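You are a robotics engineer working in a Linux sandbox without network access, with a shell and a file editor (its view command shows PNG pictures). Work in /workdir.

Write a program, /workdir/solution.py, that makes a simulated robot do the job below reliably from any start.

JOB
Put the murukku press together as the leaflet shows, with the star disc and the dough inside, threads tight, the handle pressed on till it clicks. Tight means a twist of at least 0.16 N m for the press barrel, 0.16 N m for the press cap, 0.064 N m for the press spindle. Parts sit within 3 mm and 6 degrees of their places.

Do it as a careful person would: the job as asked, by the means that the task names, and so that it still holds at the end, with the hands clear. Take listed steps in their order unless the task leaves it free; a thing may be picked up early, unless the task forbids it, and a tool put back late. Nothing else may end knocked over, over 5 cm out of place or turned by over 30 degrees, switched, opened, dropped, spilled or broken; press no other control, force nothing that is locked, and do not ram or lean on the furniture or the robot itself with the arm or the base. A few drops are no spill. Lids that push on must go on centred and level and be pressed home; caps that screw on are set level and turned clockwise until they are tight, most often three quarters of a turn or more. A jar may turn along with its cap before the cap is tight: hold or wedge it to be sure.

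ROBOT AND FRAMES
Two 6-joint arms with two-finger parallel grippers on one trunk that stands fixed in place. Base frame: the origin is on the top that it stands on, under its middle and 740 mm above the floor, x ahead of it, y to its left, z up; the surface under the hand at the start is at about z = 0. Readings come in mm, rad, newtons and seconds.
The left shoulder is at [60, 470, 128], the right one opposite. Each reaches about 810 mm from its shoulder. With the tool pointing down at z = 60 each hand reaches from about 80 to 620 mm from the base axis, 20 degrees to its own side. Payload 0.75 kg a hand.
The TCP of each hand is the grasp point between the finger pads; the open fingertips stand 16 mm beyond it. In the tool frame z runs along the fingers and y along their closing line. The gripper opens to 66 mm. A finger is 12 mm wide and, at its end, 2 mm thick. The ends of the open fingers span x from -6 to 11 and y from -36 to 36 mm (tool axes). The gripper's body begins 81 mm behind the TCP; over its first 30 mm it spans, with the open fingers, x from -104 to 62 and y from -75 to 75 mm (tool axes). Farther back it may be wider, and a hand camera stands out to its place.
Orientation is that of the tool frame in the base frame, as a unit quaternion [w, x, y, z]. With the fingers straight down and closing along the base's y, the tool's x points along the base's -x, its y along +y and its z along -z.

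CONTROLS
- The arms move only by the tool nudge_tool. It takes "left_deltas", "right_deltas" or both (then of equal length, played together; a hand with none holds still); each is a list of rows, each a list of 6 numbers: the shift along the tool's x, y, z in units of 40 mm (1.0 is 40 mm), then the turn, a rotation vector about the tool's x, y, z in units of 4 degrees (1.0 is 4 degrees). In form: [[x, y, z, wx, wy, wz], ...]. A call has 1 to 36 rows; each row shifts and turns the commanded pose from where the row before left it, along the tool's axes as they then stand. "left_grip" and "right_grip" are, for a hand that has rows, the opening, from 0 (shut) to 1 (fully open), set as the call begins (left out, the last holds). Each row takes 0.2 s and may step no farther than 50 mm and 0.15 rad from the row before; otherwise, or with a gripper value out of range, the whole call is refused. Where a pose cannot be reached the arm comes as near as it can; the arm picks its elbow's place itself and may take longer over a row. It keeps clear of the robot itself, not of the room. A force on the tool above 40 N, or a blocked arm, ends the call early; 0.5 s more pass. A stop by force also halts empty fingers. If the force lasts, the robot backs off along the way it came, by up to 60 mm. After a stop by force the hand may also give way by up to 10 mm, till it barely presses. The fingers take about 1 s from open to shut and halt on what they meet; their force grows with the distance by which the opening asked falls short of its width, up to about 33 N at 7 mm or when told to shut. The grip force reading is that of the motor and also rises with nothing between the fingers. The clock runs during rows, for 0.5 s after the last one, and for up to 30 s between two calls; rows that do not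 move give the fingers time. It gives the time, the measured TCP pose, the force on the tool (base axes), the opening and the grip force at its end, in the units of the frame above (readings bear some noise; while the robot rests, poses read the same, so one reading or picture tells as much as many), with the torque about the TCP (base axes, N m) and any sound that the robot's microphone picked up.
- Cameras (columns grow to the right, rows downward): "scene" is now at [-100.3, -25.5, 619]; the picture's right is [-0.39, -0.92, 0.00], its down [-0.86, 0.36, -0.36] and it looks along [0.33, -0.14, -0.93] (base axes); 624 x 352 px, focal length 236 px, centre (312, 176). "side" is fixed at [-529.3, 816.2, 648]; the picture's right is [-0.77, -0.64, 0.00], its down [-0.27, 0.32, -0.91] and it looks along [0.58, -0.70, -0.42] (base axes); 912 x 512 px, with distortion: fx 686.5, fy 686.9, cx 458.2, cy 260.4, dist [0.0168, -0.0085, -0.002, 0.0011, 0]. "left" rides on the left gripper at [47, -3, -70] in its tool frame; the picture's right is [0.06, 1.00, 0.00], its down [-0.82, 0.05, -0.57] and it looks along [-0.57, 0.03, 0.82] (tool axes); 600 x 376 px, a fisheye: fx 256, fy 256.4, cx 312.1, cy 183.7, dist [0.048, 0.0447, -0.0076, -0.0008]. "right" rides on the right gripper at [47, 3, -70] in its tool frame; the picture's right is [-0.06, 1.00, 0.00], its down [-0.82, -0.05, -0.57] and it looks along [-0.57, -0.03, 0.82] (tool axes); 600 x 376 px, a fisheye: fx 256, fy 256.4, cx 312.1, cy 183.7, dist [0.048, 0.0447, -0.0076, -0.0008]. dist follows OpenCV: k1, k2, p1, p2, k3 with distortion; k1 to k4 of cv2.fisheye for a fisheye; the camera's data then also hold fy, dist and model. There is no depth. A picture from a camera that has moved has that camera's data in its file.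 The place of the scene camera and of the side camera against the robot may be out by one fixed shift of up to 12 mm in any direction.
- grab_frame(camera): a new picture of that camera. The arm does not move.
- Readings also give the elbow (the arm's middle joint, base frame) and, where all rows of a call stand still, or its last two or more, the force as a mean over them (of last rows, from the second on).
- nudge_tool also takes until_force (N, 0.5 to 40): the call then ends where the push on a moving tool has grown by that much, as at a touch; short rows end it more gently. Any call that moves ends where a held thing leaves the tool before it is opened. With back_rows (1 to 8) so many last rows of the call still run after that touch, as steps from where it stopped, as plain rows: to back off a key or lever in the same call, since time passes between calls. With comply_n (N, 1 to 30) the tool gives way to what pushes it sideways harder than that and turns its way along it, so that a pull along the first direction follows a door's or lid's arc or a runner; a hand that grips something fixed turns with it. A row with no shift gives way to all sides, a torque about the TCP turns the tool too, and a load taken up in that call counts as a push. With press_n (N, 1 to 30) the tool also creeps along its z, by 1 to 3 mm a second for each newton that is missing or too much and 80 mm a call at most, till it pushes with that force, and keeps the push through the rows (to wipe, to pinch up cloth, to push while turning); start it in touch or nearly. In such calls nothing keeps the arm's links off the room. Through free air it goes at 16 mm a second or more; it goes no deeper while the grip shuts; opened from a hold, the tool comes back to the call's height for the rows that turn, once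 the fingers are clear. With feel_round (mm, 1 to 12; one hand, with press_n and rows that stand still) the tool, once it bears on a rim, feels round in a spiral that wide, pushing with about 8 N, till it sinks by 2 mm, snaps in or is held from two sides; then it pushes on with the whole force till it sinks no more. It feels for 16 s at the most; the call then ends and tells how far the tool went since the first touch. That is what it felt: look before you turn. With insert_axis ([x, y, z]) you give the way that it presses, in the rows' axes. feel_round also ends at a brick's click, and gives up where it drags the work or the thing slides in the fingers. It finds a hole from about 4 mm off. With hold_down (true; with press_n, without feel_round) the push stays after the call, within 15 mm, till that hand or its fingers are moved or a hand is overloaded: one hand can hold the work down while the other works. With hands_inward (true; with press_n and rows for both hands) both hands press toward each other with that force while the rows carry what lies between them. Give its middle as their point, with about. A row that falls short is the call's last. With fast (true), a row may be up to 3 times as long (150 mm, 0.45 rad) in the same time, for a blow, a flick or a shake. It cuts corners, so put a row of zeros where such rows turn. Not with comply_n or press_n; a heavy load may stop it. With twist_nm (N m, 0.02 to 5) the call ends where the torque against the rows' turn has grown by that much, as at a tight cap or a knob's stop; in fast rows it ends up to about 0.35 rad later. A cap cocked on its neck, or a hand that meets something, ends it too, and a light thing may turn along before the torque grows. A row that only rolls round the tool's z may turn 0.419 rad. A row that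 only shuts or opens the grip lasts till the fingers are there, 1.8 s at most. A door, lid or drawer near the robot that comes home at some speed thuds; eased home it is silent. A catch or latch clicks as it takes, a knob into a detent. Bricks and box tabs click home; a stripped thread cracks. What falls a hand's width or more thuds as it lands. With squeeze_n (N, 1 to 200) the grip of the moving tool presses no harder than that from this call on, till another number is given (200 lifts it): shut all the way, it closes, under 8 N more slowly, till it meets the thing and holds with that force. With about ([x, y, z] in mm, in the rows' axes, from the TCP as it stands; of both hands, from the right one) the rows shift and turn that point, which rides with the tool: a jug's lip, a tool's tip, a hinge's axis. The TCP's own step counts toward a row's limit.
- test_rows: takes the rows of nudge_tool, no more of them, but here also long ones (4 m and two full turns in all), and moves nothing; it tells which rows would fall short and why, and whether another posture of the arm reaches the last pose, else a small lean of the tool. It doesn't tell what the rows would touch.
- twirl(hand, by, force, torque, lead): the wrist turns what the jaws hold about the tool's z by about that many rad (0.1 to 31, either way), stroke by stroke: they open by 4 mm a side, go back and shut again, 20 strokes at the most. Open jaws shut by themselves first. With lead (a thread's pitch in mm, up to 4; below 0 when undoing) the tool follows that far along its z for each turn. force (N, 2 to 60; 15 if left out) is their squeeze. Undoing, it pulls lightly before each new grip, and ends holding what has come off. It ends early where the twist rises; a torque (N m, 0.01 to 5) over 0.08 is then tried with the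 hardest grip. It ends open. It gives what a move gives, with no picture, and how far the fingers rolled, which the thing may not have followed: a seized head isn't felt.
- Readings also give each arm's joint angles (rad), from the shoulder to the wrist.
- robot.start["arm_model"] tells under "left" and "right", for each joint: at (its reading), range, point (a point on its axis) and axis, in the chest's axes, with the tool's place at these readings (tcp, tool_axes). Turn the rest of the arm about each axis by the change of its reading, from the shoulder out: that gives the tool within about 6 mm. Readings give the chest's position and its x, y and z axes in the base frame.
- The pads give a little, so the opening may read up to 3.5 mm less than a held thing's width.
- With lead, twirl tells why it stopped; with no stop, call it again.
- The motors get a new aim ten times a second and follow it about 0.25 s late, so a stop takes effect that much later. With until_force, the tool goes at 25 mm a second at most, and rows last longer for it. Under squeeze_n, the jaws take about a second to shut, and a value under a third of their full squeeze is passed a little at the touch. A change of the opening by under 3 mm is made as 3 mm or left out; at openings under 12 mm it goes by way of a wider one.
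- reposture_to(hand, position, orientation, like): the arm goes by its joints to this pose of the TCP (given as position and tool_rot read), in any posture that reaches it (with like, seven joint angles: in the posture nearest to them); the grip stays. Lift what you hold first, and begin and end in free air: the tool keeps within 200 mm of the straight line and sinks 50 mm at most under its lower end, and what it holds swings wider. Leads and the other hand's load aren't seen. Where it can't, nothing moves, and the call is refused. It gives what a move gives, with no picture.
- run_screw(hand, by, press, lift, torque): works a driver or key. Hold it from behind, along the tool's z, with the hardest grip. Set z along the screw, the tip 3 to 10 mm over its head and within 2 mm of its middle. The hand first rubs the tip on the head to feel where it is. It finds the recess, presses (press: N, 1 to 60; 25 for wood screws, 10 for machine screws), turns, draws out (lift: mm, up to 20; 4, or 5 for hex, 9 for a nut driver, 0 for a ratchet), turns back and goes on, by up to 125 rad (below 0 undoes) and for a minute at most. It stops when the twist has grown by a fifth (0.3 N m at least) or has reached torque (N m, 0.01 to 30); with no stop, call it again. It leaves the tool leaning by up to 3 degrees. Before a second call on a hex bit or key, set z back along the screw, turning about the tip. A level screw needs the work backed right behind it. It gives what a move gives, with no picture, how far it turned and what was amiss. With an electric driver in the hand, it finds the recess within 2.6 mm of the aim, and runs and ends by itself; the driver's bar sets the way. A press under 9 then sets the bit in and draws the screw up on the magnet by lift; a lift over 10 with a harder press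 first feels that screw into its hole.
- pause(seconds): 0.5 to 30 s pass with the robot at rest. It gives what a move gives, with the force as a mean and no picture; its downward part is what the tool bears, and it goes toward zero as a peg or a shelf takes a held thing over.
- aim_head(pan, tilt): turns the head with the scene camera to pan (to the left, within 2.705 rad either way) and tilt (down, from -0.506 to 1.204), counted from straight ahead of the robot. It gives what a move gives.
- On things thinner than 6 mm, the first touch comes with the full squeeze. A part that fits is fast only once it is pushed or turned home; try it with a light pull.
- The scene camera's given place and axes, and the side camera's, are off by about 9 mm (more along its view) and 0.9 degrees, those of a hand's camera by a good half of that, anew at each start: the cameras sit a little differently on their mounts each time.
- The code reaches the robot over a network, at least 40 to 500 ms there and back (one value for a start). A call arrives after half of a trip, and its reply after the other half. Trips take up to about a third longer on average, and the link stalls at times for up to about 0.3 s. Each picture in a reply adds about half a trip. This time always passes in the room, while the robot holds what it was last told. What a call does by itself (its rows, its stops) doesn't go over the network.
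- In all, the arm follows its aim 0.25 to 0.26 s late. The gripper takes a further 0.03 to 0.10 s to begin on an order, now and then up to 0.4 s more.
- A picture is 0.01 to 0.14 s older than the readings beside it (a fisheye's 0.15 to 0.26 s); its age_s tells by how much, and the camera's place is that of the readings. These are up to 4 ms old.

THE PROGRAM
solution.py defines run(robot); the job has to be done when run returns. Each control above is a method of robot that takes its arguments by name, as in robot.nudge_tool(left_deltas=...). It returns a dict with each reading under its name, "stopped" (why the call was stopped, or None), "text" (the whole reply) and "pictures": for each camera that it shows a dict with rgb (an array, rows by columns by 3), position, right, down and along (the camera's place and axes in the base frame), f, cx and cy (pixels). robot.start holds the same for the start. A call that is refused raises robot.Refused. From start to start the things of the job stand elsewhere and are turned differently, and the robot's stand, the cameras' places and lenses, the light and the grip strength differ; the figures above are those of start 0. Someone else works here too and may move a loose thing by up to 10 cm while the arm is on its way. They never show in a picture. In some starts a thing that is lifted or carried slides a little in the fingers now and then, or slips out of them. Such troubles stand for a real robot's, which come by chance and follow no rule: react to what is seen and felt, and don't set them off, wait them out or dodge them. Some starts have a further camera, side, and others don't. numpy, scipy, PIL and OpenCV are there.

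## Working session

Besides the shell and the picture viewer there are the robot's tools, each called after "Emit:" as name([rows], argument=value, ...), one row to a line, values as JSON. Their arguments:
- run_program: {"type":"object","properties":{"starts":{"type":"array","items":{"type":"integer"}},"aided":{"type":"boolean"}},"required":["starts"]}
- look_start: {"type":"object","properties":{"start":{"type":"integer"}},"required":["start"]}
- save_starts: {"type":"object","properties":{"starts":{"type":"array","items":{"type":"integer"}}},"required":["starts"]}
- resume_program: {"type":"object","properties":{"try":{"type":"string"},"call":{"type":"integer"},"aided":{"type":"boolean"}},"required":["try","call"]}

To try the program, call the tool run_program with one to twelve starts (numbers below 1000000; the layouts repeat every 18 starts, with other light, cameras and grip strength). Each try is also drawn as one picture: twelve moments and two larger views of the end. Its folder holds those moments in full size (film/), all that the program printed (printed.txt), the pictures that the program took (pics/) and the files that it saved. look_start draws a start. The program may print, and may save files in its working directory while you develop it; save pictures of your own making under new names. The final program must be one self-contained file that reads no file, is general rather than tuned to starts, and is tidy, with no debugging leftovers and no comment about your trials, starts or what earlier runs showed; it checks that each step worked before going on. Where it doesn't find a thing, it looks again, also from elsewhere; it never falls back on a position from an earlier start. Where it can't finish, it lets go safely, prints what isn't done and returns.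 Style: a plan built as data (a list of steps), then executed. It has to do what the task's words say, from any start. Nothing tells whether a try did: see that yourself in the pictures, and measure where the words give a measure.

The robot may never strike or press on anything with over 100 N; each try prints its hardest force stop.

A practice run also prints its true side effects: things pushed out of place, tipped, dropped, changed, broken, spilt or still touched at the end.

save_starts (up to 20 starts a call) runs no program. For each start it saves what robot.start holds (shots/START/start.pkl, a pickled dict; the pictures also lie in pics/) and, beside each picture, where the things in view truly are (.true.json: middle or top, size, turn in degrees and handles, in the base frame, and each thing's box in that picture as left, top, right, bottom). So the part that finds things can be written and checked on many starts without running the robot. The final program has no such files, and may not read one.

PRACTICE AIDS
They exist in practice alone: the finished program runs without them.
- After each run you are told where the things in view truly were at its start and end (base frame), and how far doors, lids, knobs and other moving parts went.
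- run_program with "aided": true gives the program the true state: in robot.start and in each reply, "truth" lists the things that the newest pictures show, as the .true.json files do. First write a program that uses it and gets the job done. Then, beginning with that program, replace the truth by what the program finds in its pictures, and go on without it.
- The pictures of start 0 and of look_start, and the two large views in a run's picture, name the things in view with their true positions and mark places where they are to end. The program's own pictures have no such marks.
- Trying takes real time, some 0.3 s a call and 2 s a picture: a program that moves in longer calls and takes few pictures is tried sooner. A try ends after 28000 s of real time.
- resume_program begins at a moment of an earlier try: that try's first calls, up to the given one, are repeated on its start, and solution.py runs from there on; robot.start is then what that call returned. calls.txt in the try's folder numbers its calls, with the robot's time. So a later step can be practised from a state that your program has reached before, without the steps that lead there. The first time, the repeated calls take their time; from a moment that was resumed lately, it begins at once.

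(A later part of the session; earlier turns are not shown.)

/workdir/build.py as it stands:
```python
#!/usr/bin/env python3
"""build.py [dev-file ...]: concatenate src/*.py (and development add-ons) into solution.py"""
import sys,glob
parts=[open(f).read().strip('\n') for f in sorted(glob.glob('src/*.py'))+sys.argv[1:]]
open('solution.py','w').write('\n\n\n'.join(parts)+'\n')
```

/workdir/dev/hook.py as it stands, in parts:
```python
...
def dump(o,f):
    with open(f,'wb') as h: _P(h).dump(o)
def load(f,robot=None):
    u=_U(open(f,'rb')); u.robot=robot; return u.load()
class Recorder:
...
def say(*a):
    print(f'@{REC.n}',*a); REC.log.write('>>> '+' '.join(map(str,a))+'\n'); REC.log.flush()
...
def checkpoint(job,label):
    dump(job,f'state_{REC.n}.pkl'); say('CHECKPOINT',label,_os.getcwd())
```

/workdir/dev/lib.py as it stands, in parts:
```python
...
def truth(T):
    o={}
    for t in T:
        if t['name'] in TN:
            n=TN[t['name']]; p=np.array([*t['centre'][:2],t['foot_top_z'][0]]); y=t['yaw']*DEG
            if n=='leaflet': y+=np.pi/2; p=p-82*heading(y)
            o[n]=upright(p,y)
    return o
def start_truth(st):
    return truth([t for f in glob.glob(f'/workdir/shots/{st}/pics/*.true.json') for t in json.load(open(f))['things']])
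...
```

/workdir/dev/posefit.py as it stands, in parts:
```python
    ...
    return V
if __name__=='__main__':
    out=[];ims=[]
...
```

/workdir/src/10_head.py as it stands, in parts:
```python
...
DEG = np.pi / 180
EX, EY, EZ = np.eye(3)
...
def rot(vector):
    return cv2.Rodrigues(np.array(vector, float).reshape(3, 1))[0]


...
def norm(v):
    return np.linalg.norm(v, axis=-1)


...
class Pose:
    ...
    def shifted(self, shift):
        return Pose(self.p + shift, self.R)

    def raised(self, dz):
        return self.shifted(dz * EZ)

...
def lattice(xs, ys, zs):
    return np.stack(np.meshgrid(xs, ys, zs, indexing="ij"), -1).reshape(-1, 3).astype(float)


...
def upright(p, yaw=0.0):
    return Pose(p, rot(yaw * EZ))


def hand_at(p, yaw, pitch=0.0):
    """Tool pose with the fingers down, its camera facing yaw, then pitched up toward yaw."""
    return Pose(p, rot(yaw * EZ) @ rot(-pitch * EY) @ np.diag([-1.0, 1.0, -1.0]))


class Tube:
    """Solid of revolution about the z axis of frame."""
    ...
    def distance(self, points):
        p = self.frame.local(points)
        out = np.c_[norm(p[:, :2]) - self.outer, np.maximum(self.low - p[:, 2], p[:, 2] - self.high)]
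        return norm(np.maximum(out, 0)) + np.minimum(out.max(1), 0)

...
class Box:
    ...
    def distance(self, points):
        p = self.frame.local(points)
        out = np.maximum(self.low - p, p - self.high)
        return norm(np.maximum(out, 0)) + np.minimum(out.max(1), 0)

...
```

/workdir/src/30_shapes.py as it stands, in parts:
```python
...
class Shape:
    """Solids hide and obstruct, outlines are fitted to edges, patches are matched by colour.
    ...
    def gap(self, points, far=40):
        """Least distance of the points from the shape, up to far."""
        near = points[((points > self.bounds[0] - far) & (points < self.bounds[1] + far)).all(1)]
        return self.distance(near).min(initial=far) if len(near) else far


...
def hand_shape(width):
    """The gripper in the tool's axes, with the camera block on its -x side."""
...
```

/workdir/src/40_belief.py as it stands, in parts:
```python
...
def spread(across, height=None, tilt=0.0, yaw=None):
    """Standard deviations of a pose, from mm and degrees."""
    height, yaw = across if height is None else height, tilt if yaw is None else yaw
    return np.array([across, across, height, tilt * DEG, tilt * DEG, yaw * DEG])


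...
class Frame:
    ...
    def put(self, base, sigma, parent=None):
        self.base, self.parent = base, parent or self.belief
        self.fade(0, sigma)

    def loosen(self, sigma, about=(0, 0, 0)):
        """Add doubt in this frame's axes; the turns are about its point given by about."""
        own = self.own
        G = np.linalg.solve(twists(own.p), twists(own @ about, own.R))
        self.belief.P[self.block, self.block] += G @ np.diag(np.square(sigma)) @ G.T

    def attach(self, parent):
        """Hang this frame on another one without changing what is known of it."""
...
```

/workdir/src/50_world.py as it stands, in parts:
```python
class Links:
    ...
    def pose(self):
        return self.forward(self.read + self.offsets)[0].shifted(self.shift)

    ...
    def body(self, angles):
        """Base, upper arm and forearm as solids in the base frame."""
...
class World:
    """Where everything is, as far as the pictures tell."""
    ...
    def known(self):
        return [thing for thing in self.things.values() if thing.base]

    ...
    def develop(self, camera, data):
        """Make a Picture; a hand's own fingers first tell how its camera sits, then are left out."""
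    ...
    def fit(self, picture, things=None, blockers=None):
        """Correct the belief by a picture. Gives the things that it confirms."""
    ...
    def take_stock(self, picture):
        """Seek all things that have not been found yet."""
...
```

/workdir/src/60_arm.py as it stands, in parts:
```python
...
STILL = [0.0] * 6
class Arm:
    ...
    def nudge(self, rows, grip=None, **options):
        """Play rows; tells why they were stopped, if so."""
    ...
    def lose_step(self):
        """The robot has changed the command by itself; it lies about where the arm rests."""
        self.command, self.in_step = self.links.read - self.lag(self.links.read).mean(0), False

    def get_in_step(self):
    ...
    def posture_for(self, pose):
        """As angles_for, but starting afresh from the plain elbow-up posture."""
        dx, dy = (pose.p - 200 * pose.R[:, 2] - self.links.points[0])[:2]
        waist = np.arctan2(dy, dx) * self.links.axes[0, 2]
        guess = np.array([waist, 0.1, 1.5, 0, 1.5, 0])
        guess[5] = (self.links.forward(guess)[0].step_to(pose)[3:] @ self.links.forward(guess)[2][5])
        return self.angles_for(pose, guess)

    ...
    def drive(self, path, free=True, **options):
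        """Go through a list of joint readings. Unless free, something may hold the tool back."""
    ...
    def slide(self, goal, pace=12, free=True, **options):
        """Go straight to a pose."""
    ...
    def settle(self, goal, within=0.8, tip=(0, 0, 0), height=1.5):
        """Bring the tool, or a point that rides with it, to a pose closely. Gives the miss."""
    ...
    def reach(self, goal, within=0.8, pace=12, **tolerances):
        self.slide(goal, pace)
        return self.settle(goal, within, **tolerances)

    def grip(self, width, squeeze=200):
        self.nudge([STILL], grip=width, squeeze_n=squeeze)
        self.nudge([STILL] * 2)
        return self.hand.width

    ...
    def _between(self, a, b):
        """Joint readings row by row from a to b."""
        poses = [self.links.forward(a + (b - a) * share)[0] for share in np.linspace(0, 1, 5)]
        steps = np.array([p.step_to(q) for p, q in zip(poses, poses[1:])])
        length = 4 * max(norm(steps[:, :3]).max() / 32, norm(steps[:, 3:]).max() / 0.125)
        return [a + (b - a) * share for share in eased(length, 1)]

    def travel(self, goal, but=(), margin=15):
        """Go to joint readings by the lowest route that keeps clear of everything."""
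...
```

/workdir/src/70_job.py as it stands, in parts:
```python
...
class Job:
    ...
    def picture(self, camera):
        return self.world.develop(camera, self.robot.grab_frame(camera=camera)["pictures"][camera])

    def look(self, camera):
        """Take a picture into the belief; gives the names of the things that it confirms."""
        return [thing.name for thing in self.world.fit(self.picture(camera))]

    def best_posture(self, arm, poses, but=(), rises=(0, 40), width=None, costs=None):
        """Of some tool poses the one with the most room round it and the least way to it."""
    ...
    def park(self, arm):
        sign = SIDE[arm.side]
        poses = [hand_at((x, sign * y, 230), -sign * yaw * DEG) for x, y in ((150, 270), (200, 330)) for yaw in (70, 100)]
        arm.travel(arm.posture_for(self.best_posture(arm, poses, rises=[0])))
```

```bash
cd /workdir && cat > dev/r1.py <<'EOF'
def st(arm):
    r=arm.reply; s=arm.side
    return f"z={arm.hand.pose.p[2]:.1f} roll={arm.links.read[5]:.2f} Fz={r[s+'_force'][2]} Tz={r[s+'_torque'][2]}"
def ty(*names): return ' '.join(f"{n[:4]} yaw{REC.truth[n][1]['yaw']:.0f} z{REC.truth[n][1]['foot_top_z'][0]:.0f}" for n in names)
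def run(robot):
    global REC
    import glob
    REC=robot=Recorder(robot)
    try:
        job=load(glob.glob('/workdir/runs/008_start0/state_*.pkl')[0],robot); W=job.world; L,R=job.arms['left'],job.arms['right']
        W['barrel'].attach(W.belief); L.hand.held=None; done=0
        for stroke in range(4):
            L.lose_step(); L.grip(60); L.get_in_step()
            q=L.links.read.copy(); q[5]=2.9
            L.drive(L._between(L.links.read,q)); W['barrel'].loosen(spread(2,1,0,0)); W['ring'].loosen(spread(2,0,0,2)); job.look('left')
            L.settle(Pose(W['barrel'].pose@(97*EZ),hand_at((0,0,0),L.hand.pose.yaw).R))
            L.grip(0)
            L.nudge([STILL]*8,press_n=12); checkpoint(job,'')
            for k in range(7):
                s=L.nudge([[0,0,0,0,0,0.1/(4*DEG)]]*8,press_n=12,twist_nm=0.2); job.picture('left'); say(st(L),ty('barrel','ring'))
                if s: done=1; checkpoint(job,'tight'); break
            if done: break
        say(L.reply['text'])
    finally:
        _pk.dump(REC.calls,open('calls.pkl','wb'))
EOF
./build.py dev/hook.py dev/r1.py
```

```text
(no output)
```

Emit:
resume_program(try="008_start0", call=76, aided=true)

```text
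start 0: the program ran to its end; ended at 321 s after 106 calls; force stops 0; side effects: none; picture: runs/010_start0/film.png
truly, at the start (base frame, mm): press foot ring middle [119.0, -76.0, 12.0], turned -119.0 degrees; star disc middle [66.0, 207.0, 28.0], turned -91.0 degrees; roll of dough middle [239.0, 274.0, 40.0], turned -86.0 degrees; press piston middle [68.0, -217.0, 16.0], turned -105.0 degrees; press barrel middle [179.0, 141.0, 53.0], turned -104.0 degrees; press cap middle [6.0, -296.0, 13.0], turned -81.0 degrees; press spindle middle [261.0, -247.0, 63.0], turned -103.0 degrees; press handle middle [235.0, -359.0, 28.0], turned -103.0 degrees; murukku press leaflet middle [423.0, 54.0, 133.0], turned -90.0 degrees; steel saucer middle [239.0, 274.0, 6.0], turned -86.0 degrees; spindle holder middle [244.0, -320.0, 19.0], turned -103.0 degrees; fine-hole disc middle [68.0, 290.0, 28.0], turned -91.0 degrees; ribbon disc middle [65.0, 124.0, 28.0], turned -91.0 degrees; disc holder middle [66.0, 207.0, 13.0], turned -91.0 degrees
truly, at the end (base frame, mm): press foot ring middle [67.0, -176.0, 12.0], turned 33.0 degrees; roll of dough middle [239.0, 274.0, 40.0], turned -86.0 degrees; press piston middle [62.0, -226.0, 16.0], turned -101.0 degrees; press barrel middle [67.0, -176.0, 60.0], turned -103.0 degrees; press cap middle [6.0, -296.0, 13.0], turned -81.0 degrees; press spindle middle [261.0, -247.0, 63.0], turned -103.0 degrees; press handle middle [235.0, -359.0, 28.0], turned -103.0 degrees; ribbon disc middle [65.0, 124.0, 28.0], turned -91.0 degrees; spindle holder middle [244.0, -320.0, 19.0], turned -103.0 degrees; disc holder middle [66.0, 207.0, 13.0], turned -91.0 degrees; murukku press leaflet middle [423.0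, 54.0, 133.0], turned -90.0 degrees; fine-hole disc middle [68.0, 290.0, 28.0], turned -91.0 degrees; steel saucer middle [239.0, 274.0, 6.0], turned -86.0 degrees
122 z0
@21 z=105.2 roll=-1.88 Fz=16.7 Tz=0.09 barr yaw-168 z10 ring yaw-122 z0
@23 z=104.3 roll=-2.68 Fz=13.8 Tz=0.08 barr yaw146 z9 ring yaw-122 z0
@36 CHECKPOINT  /workdir/runs/010_start0
@38 z=107.1 roll=2.12 Fz=14.8 Tz=0.08 barr yaw98 z9 ring yaw-125 z0
@40 z=106.1 roll=1.31 Fz=17.1 Tz=0.1 barr yaw51 z9 ring yaw-126 z0
@42 z=104.7 roll=0.52 Fz=12.1 Tz=0.03 barr yaw4 z9 ring yaw-126 z0
@44 z=103.3 roll=-0.28 Fz=15.3 Tz=0.07 barr yaw-42 z8 ring yaw-127 z0
@46 z=102.1 roll=-1.08 Fz=12.2 Tz=0.05 barr yaw-89 z8 ring yaw-127 z0
@48 z=101.4 roll=-1.88 Fz=10.9 Tz=0.03 barr yaw-135 z8 ring yaw-127 z0
@50 z=100.1 roll=-2.68 Fz=14.7 Tz=0.06 barr yaw178 z8 ring yaw-127 z0
@63 CHECKPOINT  /workdir/runs/010_start0
@65 z=107.7 roll=2.12 Fz=13.3 Tz=0.07 barr yaw136 z7 ring yaw-130 z0
@67 z=105.8 roll=1.32 Fz=11.0 Tz=0.23 barr yaw92 z7 ring yaw-142 z0
@69 z=101.4 roll=0.52 Fz=14.5 Tz=0.23 barr yaw49 z7 ring yaw-175 z0
@71 z=96.1 roll=-0.28 Fz=11.1 Tz=0.18 barr yaw5 z7 ring yaw141 z0
@73 z=89.5 roll=-1.07 Fz=11.0 Tz=0.23 barr yaw-35 z7 ring yaw101 z0
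@75 z=80.4 roll=-1.88 Fz=10.5 Tz=0.11 barr yaw-61 z7 ring yaw75 z0
@77 z=70.1 roll=-2.68 Fz=10.0 Tz=0.18 barr yaw-99 z7 ring yaw37 z0
@92 CHECKPOINT  /workdir/runs/010_start0
@94 z=36.6 roll=2.13 Fz=0.9 Tz=0.02 barr yaw-127 z7 ring yaw9 z0
@96 z=16.3 roll=1.34 Fz=12.7 Tz=0.13 barr yaw-114 z7 ring yaw22 z0
@98 z=16.4 roll=0.53 Fz=8.9 Tz=0.09 barr yaw-106 z7 ring yaw30 z0
@100 z=16.6 roll=-0.27 Fz=10.8 Tz=0.08 barr yaw-106 z7 ring yaw30 z0
@102 z=16.3 roll=-1.07 Fz=10.5 Tz=0.08 barr yaw-106 z7 ring yaw30 z0
@104 z=16.2 roll=-1.87 Fz=10.0 Tz=0.18 barr yaw-103 z7 ring yaw33 z0
@106 z=16.3 roll=-2.67 Fz=8.1 Tz=0.03 barr yaw-103 z7 ring yaw33 z0
@106 time_s: 320.7
left_position: [119.9, -91.7, 13.3]
left_tool_rot: [-0.018, 0.869, -0.493, 0.031]
left_force: [-3.4, 5.8, 8.1]
left_torque: [0.14, 0.03, 0.03]
left_width: 0.0
left_gripper_force: 23.9
left_joint angles: [1.491, 0.883, 0.0, 0.888, -0.075, 1.365, -2.67]
left_elbow: [81.8, 201.3, 272.0]
right_position: [153.6, -272.2, 229.5]
right_tool_rot: [0.002, -0.59, 0.807, -0.008]
right_force: [-0.5, -1.2, -1.5]
right_torque: [0.03, -0.02, 0.04]
right_width: 66.0
right_gripper_force: 0.0
right_joint angles: [1.145, -0.461, 0.0, 2.012, -0.017, 1.595, -0.119]
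right_elbow: [27.1, -543.1, 422.9]
left joints allow a turn about the tool's z of: [0.349, -5.585]
chest position: [-0.1, 0.0, 128.1]
chest axes: [[1.0, 0.0, 0.0], [0.0, 1.0, 0.0], [0.0, 0.0, 1.0]]
head pan, tilt: [-0.403, 1.201]
```

```bash
cd /workdir && cat > dev/r2.py <<'EOF'
def st(arm):
    r=arm.reply; s=arm.side
    return f"p={arm.hand.pose.p} roll={arm.links.read[5]:.2f} F={r[s+'_force']} Tz={r[s+'_torque'][2]}"
def ty(*names): return ' '.join(f"{n[:4]} {REC.truth[n][1]['centre'][:2]} yaw{REC.truth[n][1]['yaw']:.0f} z{REC.truth[n][1]['foot_top_z'][0]:.0f} t{REC.truth[n][1]['tilt']}" for n in names)
def swept(width):
    return Shape(0,[Tube(0,norm(np.maximum(abs(b.low),abs(b.high))[:2]),-b.high[2],-b.low[2]) for b in hand_shape(width).solids])
def wedge_poses(job,arm,height):
    W=job.world; ring=W['ring']; rated=[]
    obstacles=W.obstacles(arm.hand,('ring','disc','barrel'))
    obstacles=obstacles[:-3]+obstacles[-2:]+[(swept(62),upright(ring.pose.p+height*EZ))]
    fingers=Shape(0,hand_shape(0).solids[:6]); face=lattice(np.linspace(36,62,8),[-4],[2,8,14,20])
    for wing,yaw,lean,roll in itertools.product((0,np.pi),np.arange(105,196,15)*DEG,np.array([40,45,50])*DEG,np.array([-90,-60,60,90])*DEG):
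        R=hand_at((0,0,0),yaw,lean).R@rot(roll*EZ)
        local=Pose((49,-4,8)-R@(3,0,16),R)
        while fingers.distance(local.local(face)).min()<1.5: local=local.shifted(-EY)
        local=upright((0,0,0),wing)@local; pose=ring.pose@local
        q=arm.posture_for(pose)
        if q is None: continue
        pts=pose@hand_shape(0).surface; body=pts[pose.local(pts)[:,2]<-27]
        room=min([body[:,2].min()]+[s.gap(at.local(pts)) for s,at in obstacles])
        rated.append((min(room,18)-2*abs(q[3])-3*abs(local.p[1])/10,room,local,(wing,yaw/DEG,lean/DEG,roll/DEG),q))
    rated.sort(key=lambda r:-r[0])
    return rated
def wedge(job,arm,height):
    ring=job.world['ring']; r=wedge_poses(job,arm,height); local=r[0][2]
    say('wedge',[(round(x[1]),x[3]) for x in r[:3]],r[0][4])
    arm.grip(0,10)
    goal=lambda d: (ring.pose@local@Pose((0,0,-d))).shifted(0.3*d*EZ)
    arm.travel(arm.posture_for(goal(40))); job.look(arm.side)
    arm.reach(goal(15),1.5,height=2); job.look(arm.side)
    arm.reach(goal(0),1,pace=6); job.look(arm.side); say(st(arm))
def run(robot):
    global REC
    import glob
    REC=robot=Recorder(robot)
    try:
        job=load(glob.glob('/workdir/runs/008_start0/state_*.pkl')[0],robot); W=job.world; L,R=job.arms['left'],job.arms['right']
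        W['barrel'].attach(W.belief); L.hand.held=None
        wedge(job,R,104)
        for stroke in range(3):
            L.lose_step(); L.grip(60); L.get_in_step()
            q=L.links.read.copy(); q[5]=2.9
            L.drive(L._between(L.links.read,q)); W['barrel'].loosen(spread(2,1,0,0)); W['ring'].loosen(spread(2,0,0,2)); job.look('right'); job.look('left')
            L.settle(Pose(W['barrel'].pose@(97*EZ),hand_at((0,0,0),L.hand.pose.yaw).R))
            L.grip(0)
            L.nudge([STILL]*8,press_n=7)
            if stroke==2: break
            s=L.nudge([[0,0,0,0,0,0.155/(4*DEG)]]*36,press_n=7,twist_nm=0.15); job.picture('left'); say(st(L),ty('barrel','ring'))
        checkpoint(job,'')
        for k in range(26):
            s=L.nudge([[0,0,0,0,0,0.04/(4*DEG)]]*2+[STILL]*4,press_n=7); job.picture('left'); say(st(L),ty('barrel','ring'))
            if L.reply['left_torque'][2]>0.7: break
        job.look('right')
    finally:
        _pk.dump(REC.calls,open('calls.pkl','wb'))
EOF
./build.py dev/hook.py dev/r2.py
```

```text
(no output)
```

Emit:
resume_program(try="008_start0", call=76, aided=true)

```text
start 0: the program crashed; ended at 133 s after 2 calls; force stops 0; side effects: mp barrel is still touched; picture: runs/011_start0/film.png
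truly, at the start (base frame, mm): press foot ring middle [119.0, -76.0, 12.0], turned -119.0 degrees; star disc middle [66.0, 207.0, 28.0], turned -91.0 degrees; roll of dough middle [239.0, 274.0, 40.0], turned -86.0 degrees; press piston middle [68.0, -217.0, 16.0], turned -105.0 degrees; press barrel middle [179.0, 141.0, 53.0], turned -104.0 degrees; press cap middle [6.0, -296.0, 13.0], turned -81.0 degrees; press spindle middle [261.0, -247.0, 63.0], turned -103.0 degrees; press handle middle [235.0, -359.0, 28.0], turned -103.0 degrees; murukku press leaflet middle [423.0, 54.0, 133.0], turned -90.0 degrees; steel saucer middle [239.0, 274.0, 6.0], turned -86.0 degrees; spindle holder middle [244.0, -320.0, 19.0], turned -103.0 degrees; fine-hole disc middle [68.0, 290.0, 28.0], turned -91.0 degrees; ribbon disc middle [65.0, 124.0, 28.0], turned -91.0 degrees; disc holder middle [66.0, 207.0, 13.0], turned -91.0 degrees
truly, at the end (base frame, mm): press foot ring middle [119.0, -76.0, 12.0], turned -119.0 degrees; star disc middle [119.0, -76.0, 6.0], turned -91.0 degrees; roll of dough middle [239.0, 274.0, 40.0], turned -86.0 degrees; press piston middle [68.0, -217.0, 16.0], turned -105.0 degrees; press barrel middle [119.0, -76.0, 64.0], turned 105.0 degrees; press cap middle [6.0, -296.0, 13.0], turned -81.0 degrees; press spindle middle [261.0, -247.0, 63.0], turned -103.0 degrees; press handle middle [235.0, -359.0, 28.0], turned -103.0 degrees; ribbon disc middle [65.0, 124.0, 28.0], turned -91.0 degrees; spindle holder middle [244.0, -320.0, 19.0], turned -103.0 degrees; disc holder middle [66.0, 207.0, 13.0], turned -91.0 degrees; murukku press leaflet middle [423.0, 54.0, 133.0], turned -90.0 degrees; fine-hole disc middle [68.0, 290.0, 28.0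], turned -91.0 degrees; steel saucer middle [239.0, 274.0, 6.0], turned -86.0 degrees
@0 wedge [(9, (0, np.float64(150.0), np.float64(50.0), np.float64(90.0))), (10, (3.141592653589793, np.float64(165.0), np.float64(50.0), np.float64(-90.0))), (9, (0, np.float64(150.0), np.float64(50.0), np.float64(-90.0)))] [ 1.1  1.   0.9  0.5  2.  -1. ]
Traceback (most recent call last):
  File "solution.py", line 1316, in run
    wedge(job,R,104)
    ~~~~~^^^^^^^^^^^
  File "solution.py", line 1306, in wedge
    arm.travel(arm.posture_for(goal(40))); job.look(arm.side)
    ~~~~~~~~~~^^^^^^^^^^^^^^^^^^^^^^^^^^^
  File "solution.py", line 1148, in travel
    nodes = {(end, rise): over(angles, rise) for end, angles in (("start", start), ("goal", goal))
                          ~~~~^^^^^^^^^^^^^^
  File "solution.py", line 1146, in over
    return angles if rise == 0 else self.angles_for(self.pose_at(angles).raised(rise), angles)
                                                    ~~~~~~~~~~~~^^^^^^^^
  File "solution.py", line 1050, in pose_at
    return self.links.forward(angles + self.links.offsets)[0].shifted(self.links.shift) @ self.hand.own
                              ~~~~~~~^~~~~~~~~~~~~~~~~~~~
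TypeError: unsupported operand type(s) for +: 'NoneType' and 'float'
```

```bash
cd /workdir && cat $(ls -d runs/*/ | tail -1)printed.txt | cut -c1-250
```

```text
@0 wedge [(9, (0, np.float64(150.0), np.float64(50.0), np.float64(90.0))), (10, (3.141592653589793, np.float64(165.0), np.float64(50.0), np.float64(-90.0))), (9, (0, np.float64(150.0), np.float64(50.0), np.float64(-90.0)))] [ 1.1  1.   0.9  0.5  2.  
Traceback (most recent call last):
  File "solution.py", line 1316, in run
    wedge(job,R,104)
    ~~~~~^^^^^^^^^^^
  File "solution.py", line 1306, in wedge
    arm.travel(arm.posture_for(goal(40))); job.look(arm.side)
    ~~~~~~~~~~^^^^^^^^^^^^^^^^^^^^^^^^^^^
  File "solution.py", line 1148, in travel
    nodes = {(end, rise): over(angles, rise) for end, angles in (("start", start), ("goal", goal))
                          ~~~~^^^^^^^^^^^^^^
  File "solution.py", line 1146, in over
    return angles if rise == 0 else self.angles_for(self.pose_at(angles).raised(rise), angles)
                                                    ~~~~~~~~~~~~^^^^^^^^
  File "solution.py", line 1050, in pose_at
    return self.links.forward(angles + self.links.offsets)[0].shifted(self.links.shift) @ self.hand.own
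                              ~~~~~~~^~~~~~~~~~~~~~~~~~~~
TypeError: unsupported operand type(s) for +: 'NoneType' and 'float'
```

```bash
cd /workdir && cat dev/lib.py dev/t_disc.py && cat > dev/mkworlds.py <<'EOF'
exec(open('/workdir/dev/lib.py').read())
import pickle
out={}
for st in range(18):
    S=pickle.load(open(f'/workdir/shots/{st}/start.pkl','rb'))
    W=World(S); pic=W.develop('scene',S['pictures']['scene']); W.take_stock(pic); W.fit(pic)
    out[st]={t.name:(t.pose.p,t.pose.R) for t in W.known()}
    r=W['ring'].pose
    print(st,'ring',r.p[:2].round(),round(r.yaw/DEG),' '.join(f"{n[:4]}{'H' if 'holder' in n else ''}{(W[n].pose.p-r.p)[:2].round().astype(int)}" for n in ('piston','cap','spindle','spindle holder','barrel','saucer','disc holder','leaflet')))
pickle.dump(out,open('/workdir/dev/layouts.pkl','wb'))
print(W.hands['left'].links.limits, W.hands['left'].links.points)
EOF
OMP_NUM_THREADS=1 python3 dev/mkworlds.py
```

```text
import glob,sys,pickle,json,time
for _f in sorted(glob.glob('/workdir/src/*.py')): exec(compile(open(_f).read(),_f,'exec'))
np.set_printoptions(precision=2,suppress=True,linewidth=170)
TN={'press foot ring':'ring','star disc':'disc','roll of dough':'dough','press piston':'piston','press barrel':'barrel','press cap':'cap','press spindle':'spindle','press handle':'handle','steel saucer':'saucer','spindle holder':'spindle holder','disc holder':'disc holder','murukku press leaflet':'leaflet'}
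def truth(T):
    o={}
    for t in T:
        if t['name'] in TN:
            n=TN[t['name']]; p=np.array([*t['centre'][:2],t['foot_top_z'][0]]); y=t['yaw']*DEG
            if n=='leaflet': y+=np.pi/2; p=p-82*heading(y)
            o[n]=upright(p,y)
    return o
def start_truth(st):
    return truth([t for f in glob.glob(f'/workdir/shots/{st}/pics/*.true.json') for t in json.load(open(f))['things']])
def draw(W,pic,sights=None,scale=2,patches=False):
    im=cv2.resize((255*(pic.rgb[...,::-1]/255.)**.75).astype(np.uint8),None,fx=scale,fy=scale,interpolation=cv2.INTER_CUBIC)
    for s in (W.sights if sights is None else sights):
        v=s.camera.pose.inv()@s.thing.pose
        for u in pic.project(v@s.X): cv2.circle(im,tuple(np.round((u+.5)*scale-.5).astype(int)),1,(0,255,0),-1)
        if patches:
            for k,(m,p) in enumerate(s.patches):
                for u in pic.project(v@p): cv2.circle(im,tuple(np.round((u+.5)*scale-.5).astype(int)),1,[(0,0,255),(255,0,255),(255,255,0),(0,255,255)][k%4],-1)
    return im
exec(open('/workdir/dev/lib.py').read())
H={'dough':5,'disc':26,'spindle':12,'handle':12}
for st in map(int,sys.argv[1:]) if sys.argv[1:] else range(18):
    S=pickle.load(open(f'shots/{st}/start.pkl','rb')); T=start_truth(st)
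    W=World(S); pic=W.develop('scene',S['pictures']['scene']); t0=time.time(); o=[]
    for n in ['leaflet','disc holder','spindle holder','ring','cap','piston','barrel','dough','saucer','disc','spindle','handle']:
        k={}
        if n=='disc': k=dict(centre=W['disc holder'].pose.p,reach=110)
        if n in('spindle','handle'): k=dict(centre=W['spindle holder'].pose.p,reach=100)
        if n=='saucer': k=dict(centre=W['dough'].pose.p,reach=40)
        if n=='leaflet': k=dict(yaws=np.arange(-60,61,6)*DEG)
        ok=W.discover(n,pic,H.get(n,0),**k); m=sorted([r[0] for r in W.results])[::-1]+[0,0]
        e=norm(W[n].pose.p-T[n].p) if ok and n in T else -1
        o.append(f"{n[:4]}{'H' if 'holder' in n else ''} {m[0]:.2f}/{m[1]:.2f} {e:.0f}"+('!!' if e>30 or not ok else ''))
    print(st,f'{time.time()-t0:.0f}s',' | '.join(o),flush=True)
0 ring [110. -66.] 61 pist[ -52 -144] cap[-115 -224] spin[ 144 -173] spinH[ 128 -247] barr[ 60 220] sauc[120 353] discH[-54 286] leaf[202 133]
1 ring [112.   4.] 76 pist[ -70 -177] cap[ -40 -258] spin[  49 -182] spinH[  67 -256] barr[109  31] sauc[206 189] discH[-89 247] leaf[ 210 -136]
2 ring [133. -70.] 85 pist[-207  -14] cap[ -73 -240] spin[  72 -123] spinH[  62 -197] barr[-50 132] sauc[156 230] discH[-148  306] leaf[ 173 -109]
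3 ring [114. -52.] 61 pist[-114 -118] cap[ -64 -242] spin[  72 -137] spinH[ 104 -205] barr[116 116] sauc[120 271] discH[-149  243] leaf[233  -6]
4 ring [186. -53.] -95 pist[-131  -40] cap[-222 -224] spin[  61 -158] spinH[  25 -224] barr[ 16 173] sauc[ 36 360] discH[-149  282] leaf[162 113]
5 ring [186. -13.] 84 pist[-104  -40] cap[-171 -223] spin[  35 -271] spinH[  34 -196] barr[ 37 140] sauc[-14 305] discH[-197  208] leaf[152 -81]
6 ring [107.  16.] -81 pist[ -37 -170] cap[-132 -292] spin[  97 -145] spinH[ 100 -220] barr[ 27 117] sauc[ 72 256] discH[-84 212] leaf[163  85]
7 ring [104. -33.] 65 pist[-121 -126] cap[-116 -219] spin[  11 -127] spinH[   2 -202] barr[-32 158] sauc[161 353] discH[-144  250] leaf[ 90 -76]
8 ring [112. -12.] 80 pist[-130 -140] cap[-119 -266] spin[ 145 -124] spinH[ 140 -199] barr[113 136] sauc[105 309] discH[-95 240] leaf[256  53]
9 ring [180. -42.] 82 pist[-184 -175] cap[-134 -256] spin[  36 -128] spinH[  25 -202] barr[ 35 145] sauc[ 21 354] discH[-112  247] leaf[164  66]
10 ring [193.  60.] 75 pist[ -88 -147] cap[-221 -239] spin[  30 -129] spinH[  17 -203] barr[ 19 128] sauc[128 294] discH[-155  147] leaf[121 -36]
11 ring [170. -51.] -88 pist[-144  -94] cap[-169 -236] spin[  46 -140] spinH[  28 -213] barr[ 52 135] sauc[123 286] discH[-128  292] leaf[169 -81]
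12 ring [125. -12.] -55 pist[-202  -81] cap[-133 -279] spin[  68 -138] spinH[  31 -203] barr[ 80 193] sauc[ 43 321] discH[-117  228] leaf[187 -17]
13 ring [168.  81.] 78 pist[-196 -165] cap[-192 -276] spin[  19 -213] spinH[  21 -288] barr[-64 169] sauc[ 77 228] discH[-192  155] leaf[ 140 -129]
14 ring [131.  85.] -75 pist[-123 -176] cap[-111 -308] spin[   1 -175] spinH[  -3 -250] barr[ 78 144] sauc[ 86 270] discH[-113  150] leaf[ 185 -137]
15 ring [127.  27.] 81 pist[-160 -126] cap[ -11 -179] spin[118 -43] spinH[ 128 -117] barr[ 96 135] sauc[ 96 292] discH[-136  205] leaf[214  77]
16 ring [167. -50.] 78 pist[-181  -71] cap[ -48 -127] spin[  54 -151] spinH[  75 -223] barr[ 44 192] sauc[ 81 349] discH[-162  269] leaf[160  74]
17 ring [161.  54.] 83 pist[ -34 -109] cap[-118 -293] spin[  76 -220] spinH[  52 -291] barr[  2 153] sauc[ 57 343] discH[-152  181] leaf[200 102]
[[-3.05  3.05]
 [-1.82  1.22]
 [ 0.03  3.11]
 [-3.05  3.05]
 [-1.83  2.2 ]
 [-3.05  3.05]] [[ 60.  470.   80. ]
 [ 60.  470.  128. ]
 [105.2 466.2 430.5]
 [300.8 449.7 468.6]
 [398.6 441.5 487.7]
 [396.5 441.8 383. ]]
```

```bash
cd /workdir && cat > dev/t_wedge.py <<'EOF'
exec(open('/workdir/dev/lib.py').read())
LAY=pickle.load(open('/workdir/dev/layouts.pkl','rb'))
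S=pickle.load(open('/workdir/shots/0/start.pkl','rb'))
class Rb: start=S
def world(st,drop=()):
    job=Job(Rb()); W=job.world
    T=start_truth(st)
    for n,(p,R) in LAY[st].items():
        if n in drop: continue
        W[n].put(T[n] if n in T and n!='leaflet' and 'holder' not in n else Pose(p+T['ring'].p-LAY[st]['ring'][0],R),spread(1))
    return job
def swept(width):
    return Shape(0,[Tube(0,norm(np.maximum(abs(b.low),abs(b.high))[:2]),-b.high[2],-b.low[2]) for b in hand_shape(width).solids])
def wedge_poses(job,arm,height):
    W=job.world; ring=W['ring']; rated=[]
    obstacles=W.obstacles(arm.hand,('ring','disc','barrel'))
    obstacles=obstacles[:-3]+obstacles[-2:]+[(swept(62),upright(ring.pose.p+height*EZ))]
    fingers=Shape(0,hand_shape(0).solids[:6]); face=lattice(np.linspace(36,62,8),[-4],[2,8,14,20])
    for wing,yaw,lean,roll in itertools.product((0,np.pi),np.arange(135,196,15)*DEG,np.array([44,48])*DEG,np.array([-90,90])*DEG):
        R=hand_at((0,0,0),yaw,lean).R@rot(roll*EZ)
        local=Pose((50,-4,8)-R@(3,0,16),R)
        while fingers.distance(local.local(face)).min()<1.5: local=local.shifted(-EY)
        local=upright((0,0,0),wing)@local; pose=ring.pose@local
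        q=arm.posture_for(pose)
        if q is None or arm.posture_for((pose@Pose((0,0,-40))).raised(12)) is None: continue
        pts=pose@hand_shape(0).surface; body=pts[pose.local(pts)[:,2]<-27]
        room=min([body[:,2].min()]+[s.gap(at.local(pts)) for s,at in obstacles])
        rated.append((min(room,18)-2*abs(q[3]),room,local,(wing,yaw/DEG,lean/DEG,roll/DEG),q))
    rated.sort(key=lambda r:-r[0])
    return rated
if __name__=='__main__':
  for st in range(18):
    job=world(st,('barrel','disc')); r=wedge_poses(job,job.arms['left'],107)
    print(st,job.world['ring'].pose.p[:2],round(job.world['ring'].pose.yaw/DEG),[(round(x[1]),np.round(x[3]).astype(int).tolist()) for x in r[:3]],r[0][4])
EOF
OMP_NUM_THREADS=1 python3 dev/t_wedge.py
```

```text
0 [119. -76.] -119 [(9, [3, 165, 48, -90]), (7, [3, 150, 48, -90]), (7, [3, 180, 48, -90])] [ 1.08  0.59  1.67  1.09  0.92 -0.41]
1 [113. -11.] -106 [(9, [3, 165, 48, -90]), (7, [3, 150, 48, -90]), (7, [3, 180, 48, -90])] [ 1.07  0.35  2.13  1.39  0.71 -0.62]
2 [133. -65.] -95 [(9, [3, 165, 48, -90]), (5, [3, 195, 48, 90]), (5, [3, 195, 48, -90])] [ 1.15  0.41  2.03  1.51  0.54 -0.51]
3 [128. -50.] -119 [(9, [3, 165, 48, -90]), (7, [3, 150, 48, -90]), (7, [3, 180, 48, -90])] [ 1.04  0.55  1.76  1.1   0.93 -0.47]
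4 [185. -57.] -95 [(9, [3, 165, 48, -90]), (7, [3, 150, 48, -90]), (5, [3, 195, 48, 90])] [ 1.02  0.44  1.96  1.38  0.63 -0.47]
5 [183. -13.] -96 [(9, [3, 165, 48, -90]), (7, [3, 150, 48, -90]), (5, [3, 195, 48, -90])] [ 0.95  0.37  2.1   1.42  0.68 -0.59]
6 [104.  12.] -81 [(7, [3, 180, 48, -90]), (7, [3, 180, 48, 90]), (4, [3, 180, 44, -90])] [ 1.45  0.15  2.49  0.07 -0.34  1.53]
7 [111. -32.] -115 [(-1, [3, 165, 44, -90]), (-2, [3, 135, 44, 90]), (-2, [3, 135, 48, 90])] [ 1.09  0.44  1.91  1.1   0.81 -0.42]
8 [114. -23.] -101 [(9, [3, 165, 48, -90]), (7, [3, 150, 48, -90]), (5, [3, 195, 48, 90])] [ 1.11  0.34  2.15  1.49  0.63 -0.62]
9 [176. -45.] -98 [(9, [3, 165, 48, -90]), (7, [3, 150, 48, -90]), (7, [3, 180, 48, -90])] [ 1.01  0.43  1.98  1.36  0.68 -0.5 ]
10 [188.  62.] -105 [(7, [3, 150, 48, 90]), (5, [3, 180, 48, -90]), (5, [3, 195, 48, -90])] [0.75 0.4  2.05 1.03 1.05 2.4 ]
11 [158. -60.] -87 [(9, [3, 165, 48, -90]), (7, [3, 150, 48, -90]), (5, [3, 195, 48, -90])] [ 1.15  0.38  2.08  1.67  0.46 -0.57]
12 [128. -19.] -54 [(7, [3, 150, 48, 90]), (7, [3, 150, 48, -90]), (4, [3, 150, 44, 90])] [ 1.46  0.22  2.36 -0.   -0.28 -1.57]
13 [169.  73.] -102 [(7, [3, 150, 48, -90]), (7, [3, 165, 48, -90]), (7, [3, 180, 48, -90])] [ 0.77  0.34  2.15  1.09  0.99 -0.76]
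14 [143.  78.] -75 [(7, [3, 180, 48, -90]), (7, [3, 180, 48, 90]), (4, [3, 180, 44, -90])] [ 1.31  0.03  2.69  0.01 -0.42  1.57]
15 [127.  33.] -99 [(9, [3, 165, 48, -90]), (7, [3, 150, 48, -90]), (5, [3, 195, 48, 90])] [ 1.    0.24  2.33  1.54  0.67 -0.76]
16 [172. -61.] -102 [(9, [3, 165, 48, -90]), (7, [3, 150, 48, -90]), (7, [3, 180, 48, -90])] [ 1.02  0.49  1.88  1.27  0.73 -0.44]
17 [160.  57.] -97 [(9, [3, 165, 48, -90]), (7, [3, 150, 48, -90]), (5, [3, 195, 48, -90])] [ 0.87  0.23  2.36  1.48  0.72 -0.78]
```

View /workdir/start0/pics/000_scene.png

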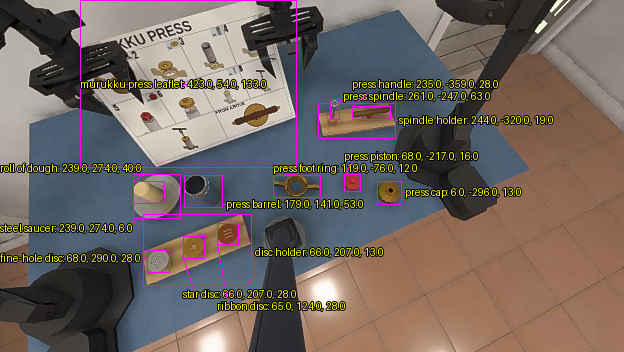

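```bash
cd /workdir && cat > dev/t3.py <<'EOF'
__name__='x'
exec(open('/workdir/dev/t_wedge.py').read())
job=world(7,('barrel','disc')); W=job.world; arm=job.arms['left']
for x in wedge_poses(job,arm,107)[:12]:
    pose=W['ring'].pose@x[2]; pts=pose@hand_shape(0).surface
    print(np.round(x[3]).astype(int),x[4],{t.name:round(t.shape.gap(t.pose.local(pts))) for t in W.known() if t.shape.gap(t.pose.local(pts))<20})
print(W['leaflet'].pose.p,W['leaflet'].pose.yaw/DEG)
EOF
OMP_NUM_THREADS=1 python3 dev/t3.py
python3 - <<'EOF'
s=open('/workdir/dev/r2.py').read()
a=s.index('def wedge_poses'); b=s.index('def wedge(')
t=open('/workdir/dev/t_wedge.py').read()
t=t[t.index('def wedge_poses'):t.index("if __name__")].replace("min(room,18)-2*abs(q[3])","min(room,18)-20*max(0.6-q[4],0)")
s=s[:a]+t+s[b:]
s=s.replace("        wedge(job,R,104)\n","""        L.lose_step(); L.grip(66); L.get_in_step(); L.slide(L.hand.pose.raised(30)); job.park(L); job.look('left')
        wedge(job,L,107)
        L,R=R,L
        L.travel(L.posture_for(job.best_posture(L,[hand_at(W['barrel'].pose@(135*EZ),y*DEG) for y in range(0,360,30)],rises=[0]))); job.look('right')
        L.reach(Pose(W['barrel'].pose@(103*EZ),L.hand.pose.R))
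""").replace("(97*EZ)","(103*EZ)").replace("job.picture('left')","job.picture('right')").replace("left_torque","right_torque").replace("        job.look('right')\n    fin","        job.look('left')\n    fin")
open('/workdir/dev/r2.py','w').write(s)
EOF
./build.py dev/hook.py dev/r2.py
```

```text
[  3 165  44 -90] [ 1.09  0.44  1.91  1.1   0.81 -0.42] {'ring': 1, 'leaflet': -1}
[  3 135  44  90] [1.07 0.62 1.58 0.82 1.23 2.59] {'ring': 0, 'leaflet': -2}
[  3 135  48  90] [1.05 0.64 1.57 0.87 1.27 2.54] {'ring': 1, 'leaflet': -2}
[  3 135  44 -90] [ 1.07  0.63  1.55  0.81  1.24 -0.54] {'ring': 0, 'leaflet': -2}
[  3 135  48 -90] [ 1.05  0.66  1.54  0.87  1.28 -0.59] {'ring': 1, 'leaflet': -2}
[  3 150  44 -90] [ 1.07  0.53  1.74  0.94  1.03 -0.47] {'ring': 1, 'leaflet': -2}
[  3 150  48 -90] [ 1.04  0.55  1.75  1.02  1.06 -0.55] {'ring': 1, 'leaflet': -2}
[  3 165  48 -90] [ 1.06  0.46  1.93  1.21  0.84 -0.53] {'ring': 1, 'leaflet': -2}
[  3 180  44 -90] [ 1.13  0.37  2.04  1.3   0.59 -0.39] {'ring': 2, 'leaflet': -2}
[  3 180  48 -90] [ 1.11  0.38  2.07  1.46  0.62 -0.56] {'ring': 2, 'leaflet': -2}
[  3 195  44 -90] [ 1.21  0.32  2.14  1.58  0.36 -0.41] {'ring': 4, 'leaflet': -2}
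[  3 195  48 -90] [ 1.19  0.33  2.18  1.84  0.42 -0.69] {'ring': 4, 'leaflet': -2}
[ 200.98 -108.11    0.  ] 0.007456306523184698
```

Emit:
resume_program(try="008_start0", call=76, aided=true)

```text
start 0: the program ran to its end; ended at 254 s after 114 calls; force stops 0; side effects: mp ring is still touched; mp barrel is still touched; picture: runs/012_start0/film.png
truly, at the start (base frame, mm): press foot ring middle [119.0, -76.0, 12.0], turned -119.0 degrees; star disc middle [66.0, 207.0, 28.0], turned -91.0 degrees; roll of dough middle [239.0, 274.0, 40.0], turned -86.0 degrees; press piston middle [68.0, -217.0, 16.0], turned -105.0 degrees; press barrel middle [179.0, 141.0, 53.0], turned -104.0 degrees; press cap middle [6.0, -296.0, 13.0], turned -81.0 degrees; press spindle middle [261.0, -247.0, 63.0], turned -103.0 degrees; press handle middle [235.0, -359.0, 28.0], turned -103.0 degrees; murukku press leaflet middle [423.0, 54.0, 133.0], turned -90.0 degrees; steel saucer middle [239.0, 274.0, 6.0], turned -86.0 degrees; spindle holder middle [244.0, -320.0, 19.0], turned -103.0 degrees; fine-hole disc middle [68.0, 290.0, 28.0], turned -91.0 degrees; ribbon disc middle [65.0, 124.0, 28.0], turned -91.0 degrees; disc holder middle [66.0, 207.0, 13.0], turned -91.0 degrees
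truly, at the end (base frame, mm): press foot ring middle [136.0, -71.0, 13.0], turned -107.0 degrees; star disc middle [136.0, -71.0, 6.0], turned -80.0 degrees; roll of dough middle [239.0, 274.0, 40.0], turned -86.0 degrees; press piston middle [68.0, -217.0, 16.0], turned -105.0 degrees; press barrel middle [137.0, -71.0, 64.0], turned 74.0 degrees; press cap middle [6.0, -296.0, 13.0], turned -81.0 degrees; press spindle middle [261.0, -247.0, 63.0], turned -103.0 degrees; press handle middle [235.0, -359.0, 28.0], turned -103.0 degrees; ribbon disc middle [65.0, 124.0, 28.0], turned -91.0 degrees; disc holder middle [66.0, 207.0, 13.0], turned -91.0 degrees; murukku press leaflet middle [423.0, 54.0, 133.0], turned -90.0 degrees; spindle holder middle [244.0, -320.0, 19.0], turned -103.0 degrees; steel saucer middle [239.0, 274.0, 6.0], turned -86.0 degrees; fine-hole disc middle [68.0, 290.0, 28.0], turned -91.0 degrees
5.7] roll=3.06 F=[-4.6, 1.6, 8.9] Tz=0.08 barr [125.0, -69.0] yaw75 z11 t1 ring [124.0, -68.0] yaw-122 z0 t1
   [98 nudge_tool]  right hand out of reach, approached as far as the arm can: row 1 (row 1: joint 6 at its end (1 is at the shoulder); short by 0.0 mm and 0.035 rad)
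@99 p=[125.9 -68.9 115.7] roll=3.06 F=[-5.1, 1.6, 9.1] Tz=0.05 barr [125.0, -69.0] yaw75 z11 t1 ring [124.0, -68.0] yaw-122 z0 t1
   [100 nudge_tool]  right hand out of reach, approached as far as the arm can: row 1 (row 1: joint 6 at its end (1 is at the shoulder); short by 0.0 mm and 0.035 rad)
@101 p=[126.7 -69.1 115.4] roll=3.06 F=[-5.4, -0.4, 8.2] Tz=0.02 barr [126.0, -69.0] yaw75 z11 t1 ring [125.0, -69.0] yaw-121 z0 t1
   [102 nudge_tool]  right hand out of reach, approached as far as the arm can: row 1 (row 1: joint 6 at its end (1 is at the shoulder); short by 0.0 mm and 0.035 rad)
@103 p=[137.2 -71.  115. ] roll=3.06 F=[-2.5, 0.0, 7.0] Tz=0.0 barr [136.0, -71.0] yaw74 z11 t1 ring [136.0, -71.0] yaw-107 z0 t1
   [104 nudge_tool]  right hand out of reach, approached as far as the arm can: row 1 (row 1: joint 6 at its end (1 is at the shoulder); short by 0.0 mm and 0.035 rad)
@105 p=[137.2 -71.  115. ] roll=3.06 F=[-3.2, 0.6, 9.3] Tz=0.09 barr [136.0, -71.0] yaw74 z11 t1 ring [136.0, -71.0] yaw-107 z0 t1
   [106 nudge_tool]  right hand out of reach, approached as far as the arm can: row 1 (row 1: joint 6 at its end (1 is at the shoulder); short by 0.0 mm and 0.035 rad)
@107 p=[137.2 -71.  115. ] roll=3.06 F=[-4.1, 0.0, 8.1] Tz=0.03 barr [136.0, -71.0] yaw74 z11 t1 ring [136.0, -71.0] yaw-107 z0 t1
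   [108 nudge_tool]  right hand out of reach, approached as far as the arm can: row 1 (row 1: joint 6 at its end (1 is at the shoulder); short by 0.0 mm and 0.035 rad)
@109 p=[137.2 -71.  115.1] roll=3.06 F=[-4.7, 0.3, 9.0] Tz=0.0 barr [136.0, -71.0] yaw74 z11 t1 ring [136.0, -71.0] yaw-107 z0 t1
   [110 nudge_tool]  right hand out of reach, approached as far as the arm can: row 1 (row 1: joint 6 at its end (1 is at the shoulder); short by 0.0 mm and 0.035 rad)
@111 p=[137.5 -71.  115.1] roll=3.06 F=[-5.3, 0.1, 10.5] Tz=0.08 barr [137.0, -71.0] yaw74 z11 t1 ring [136.0, -71.0] yaw-107 z0 t1
   [112 nudge_tool]  right hand out of reach, approached as far as the arm can: row 1 (row 1: joint 6 at its end (1 is at the shoulder); short by 0.0 mm and 0.035 rad)
@113 p=[137.6 -71.  115.1] roll=3.06 F=[-5.5, 0.4, 11.0] Tz=0.04 barr [137.0, -71.0] yaw74 z11 t1 ring [136.0, -71.0] yaw-107 z0 t1
```

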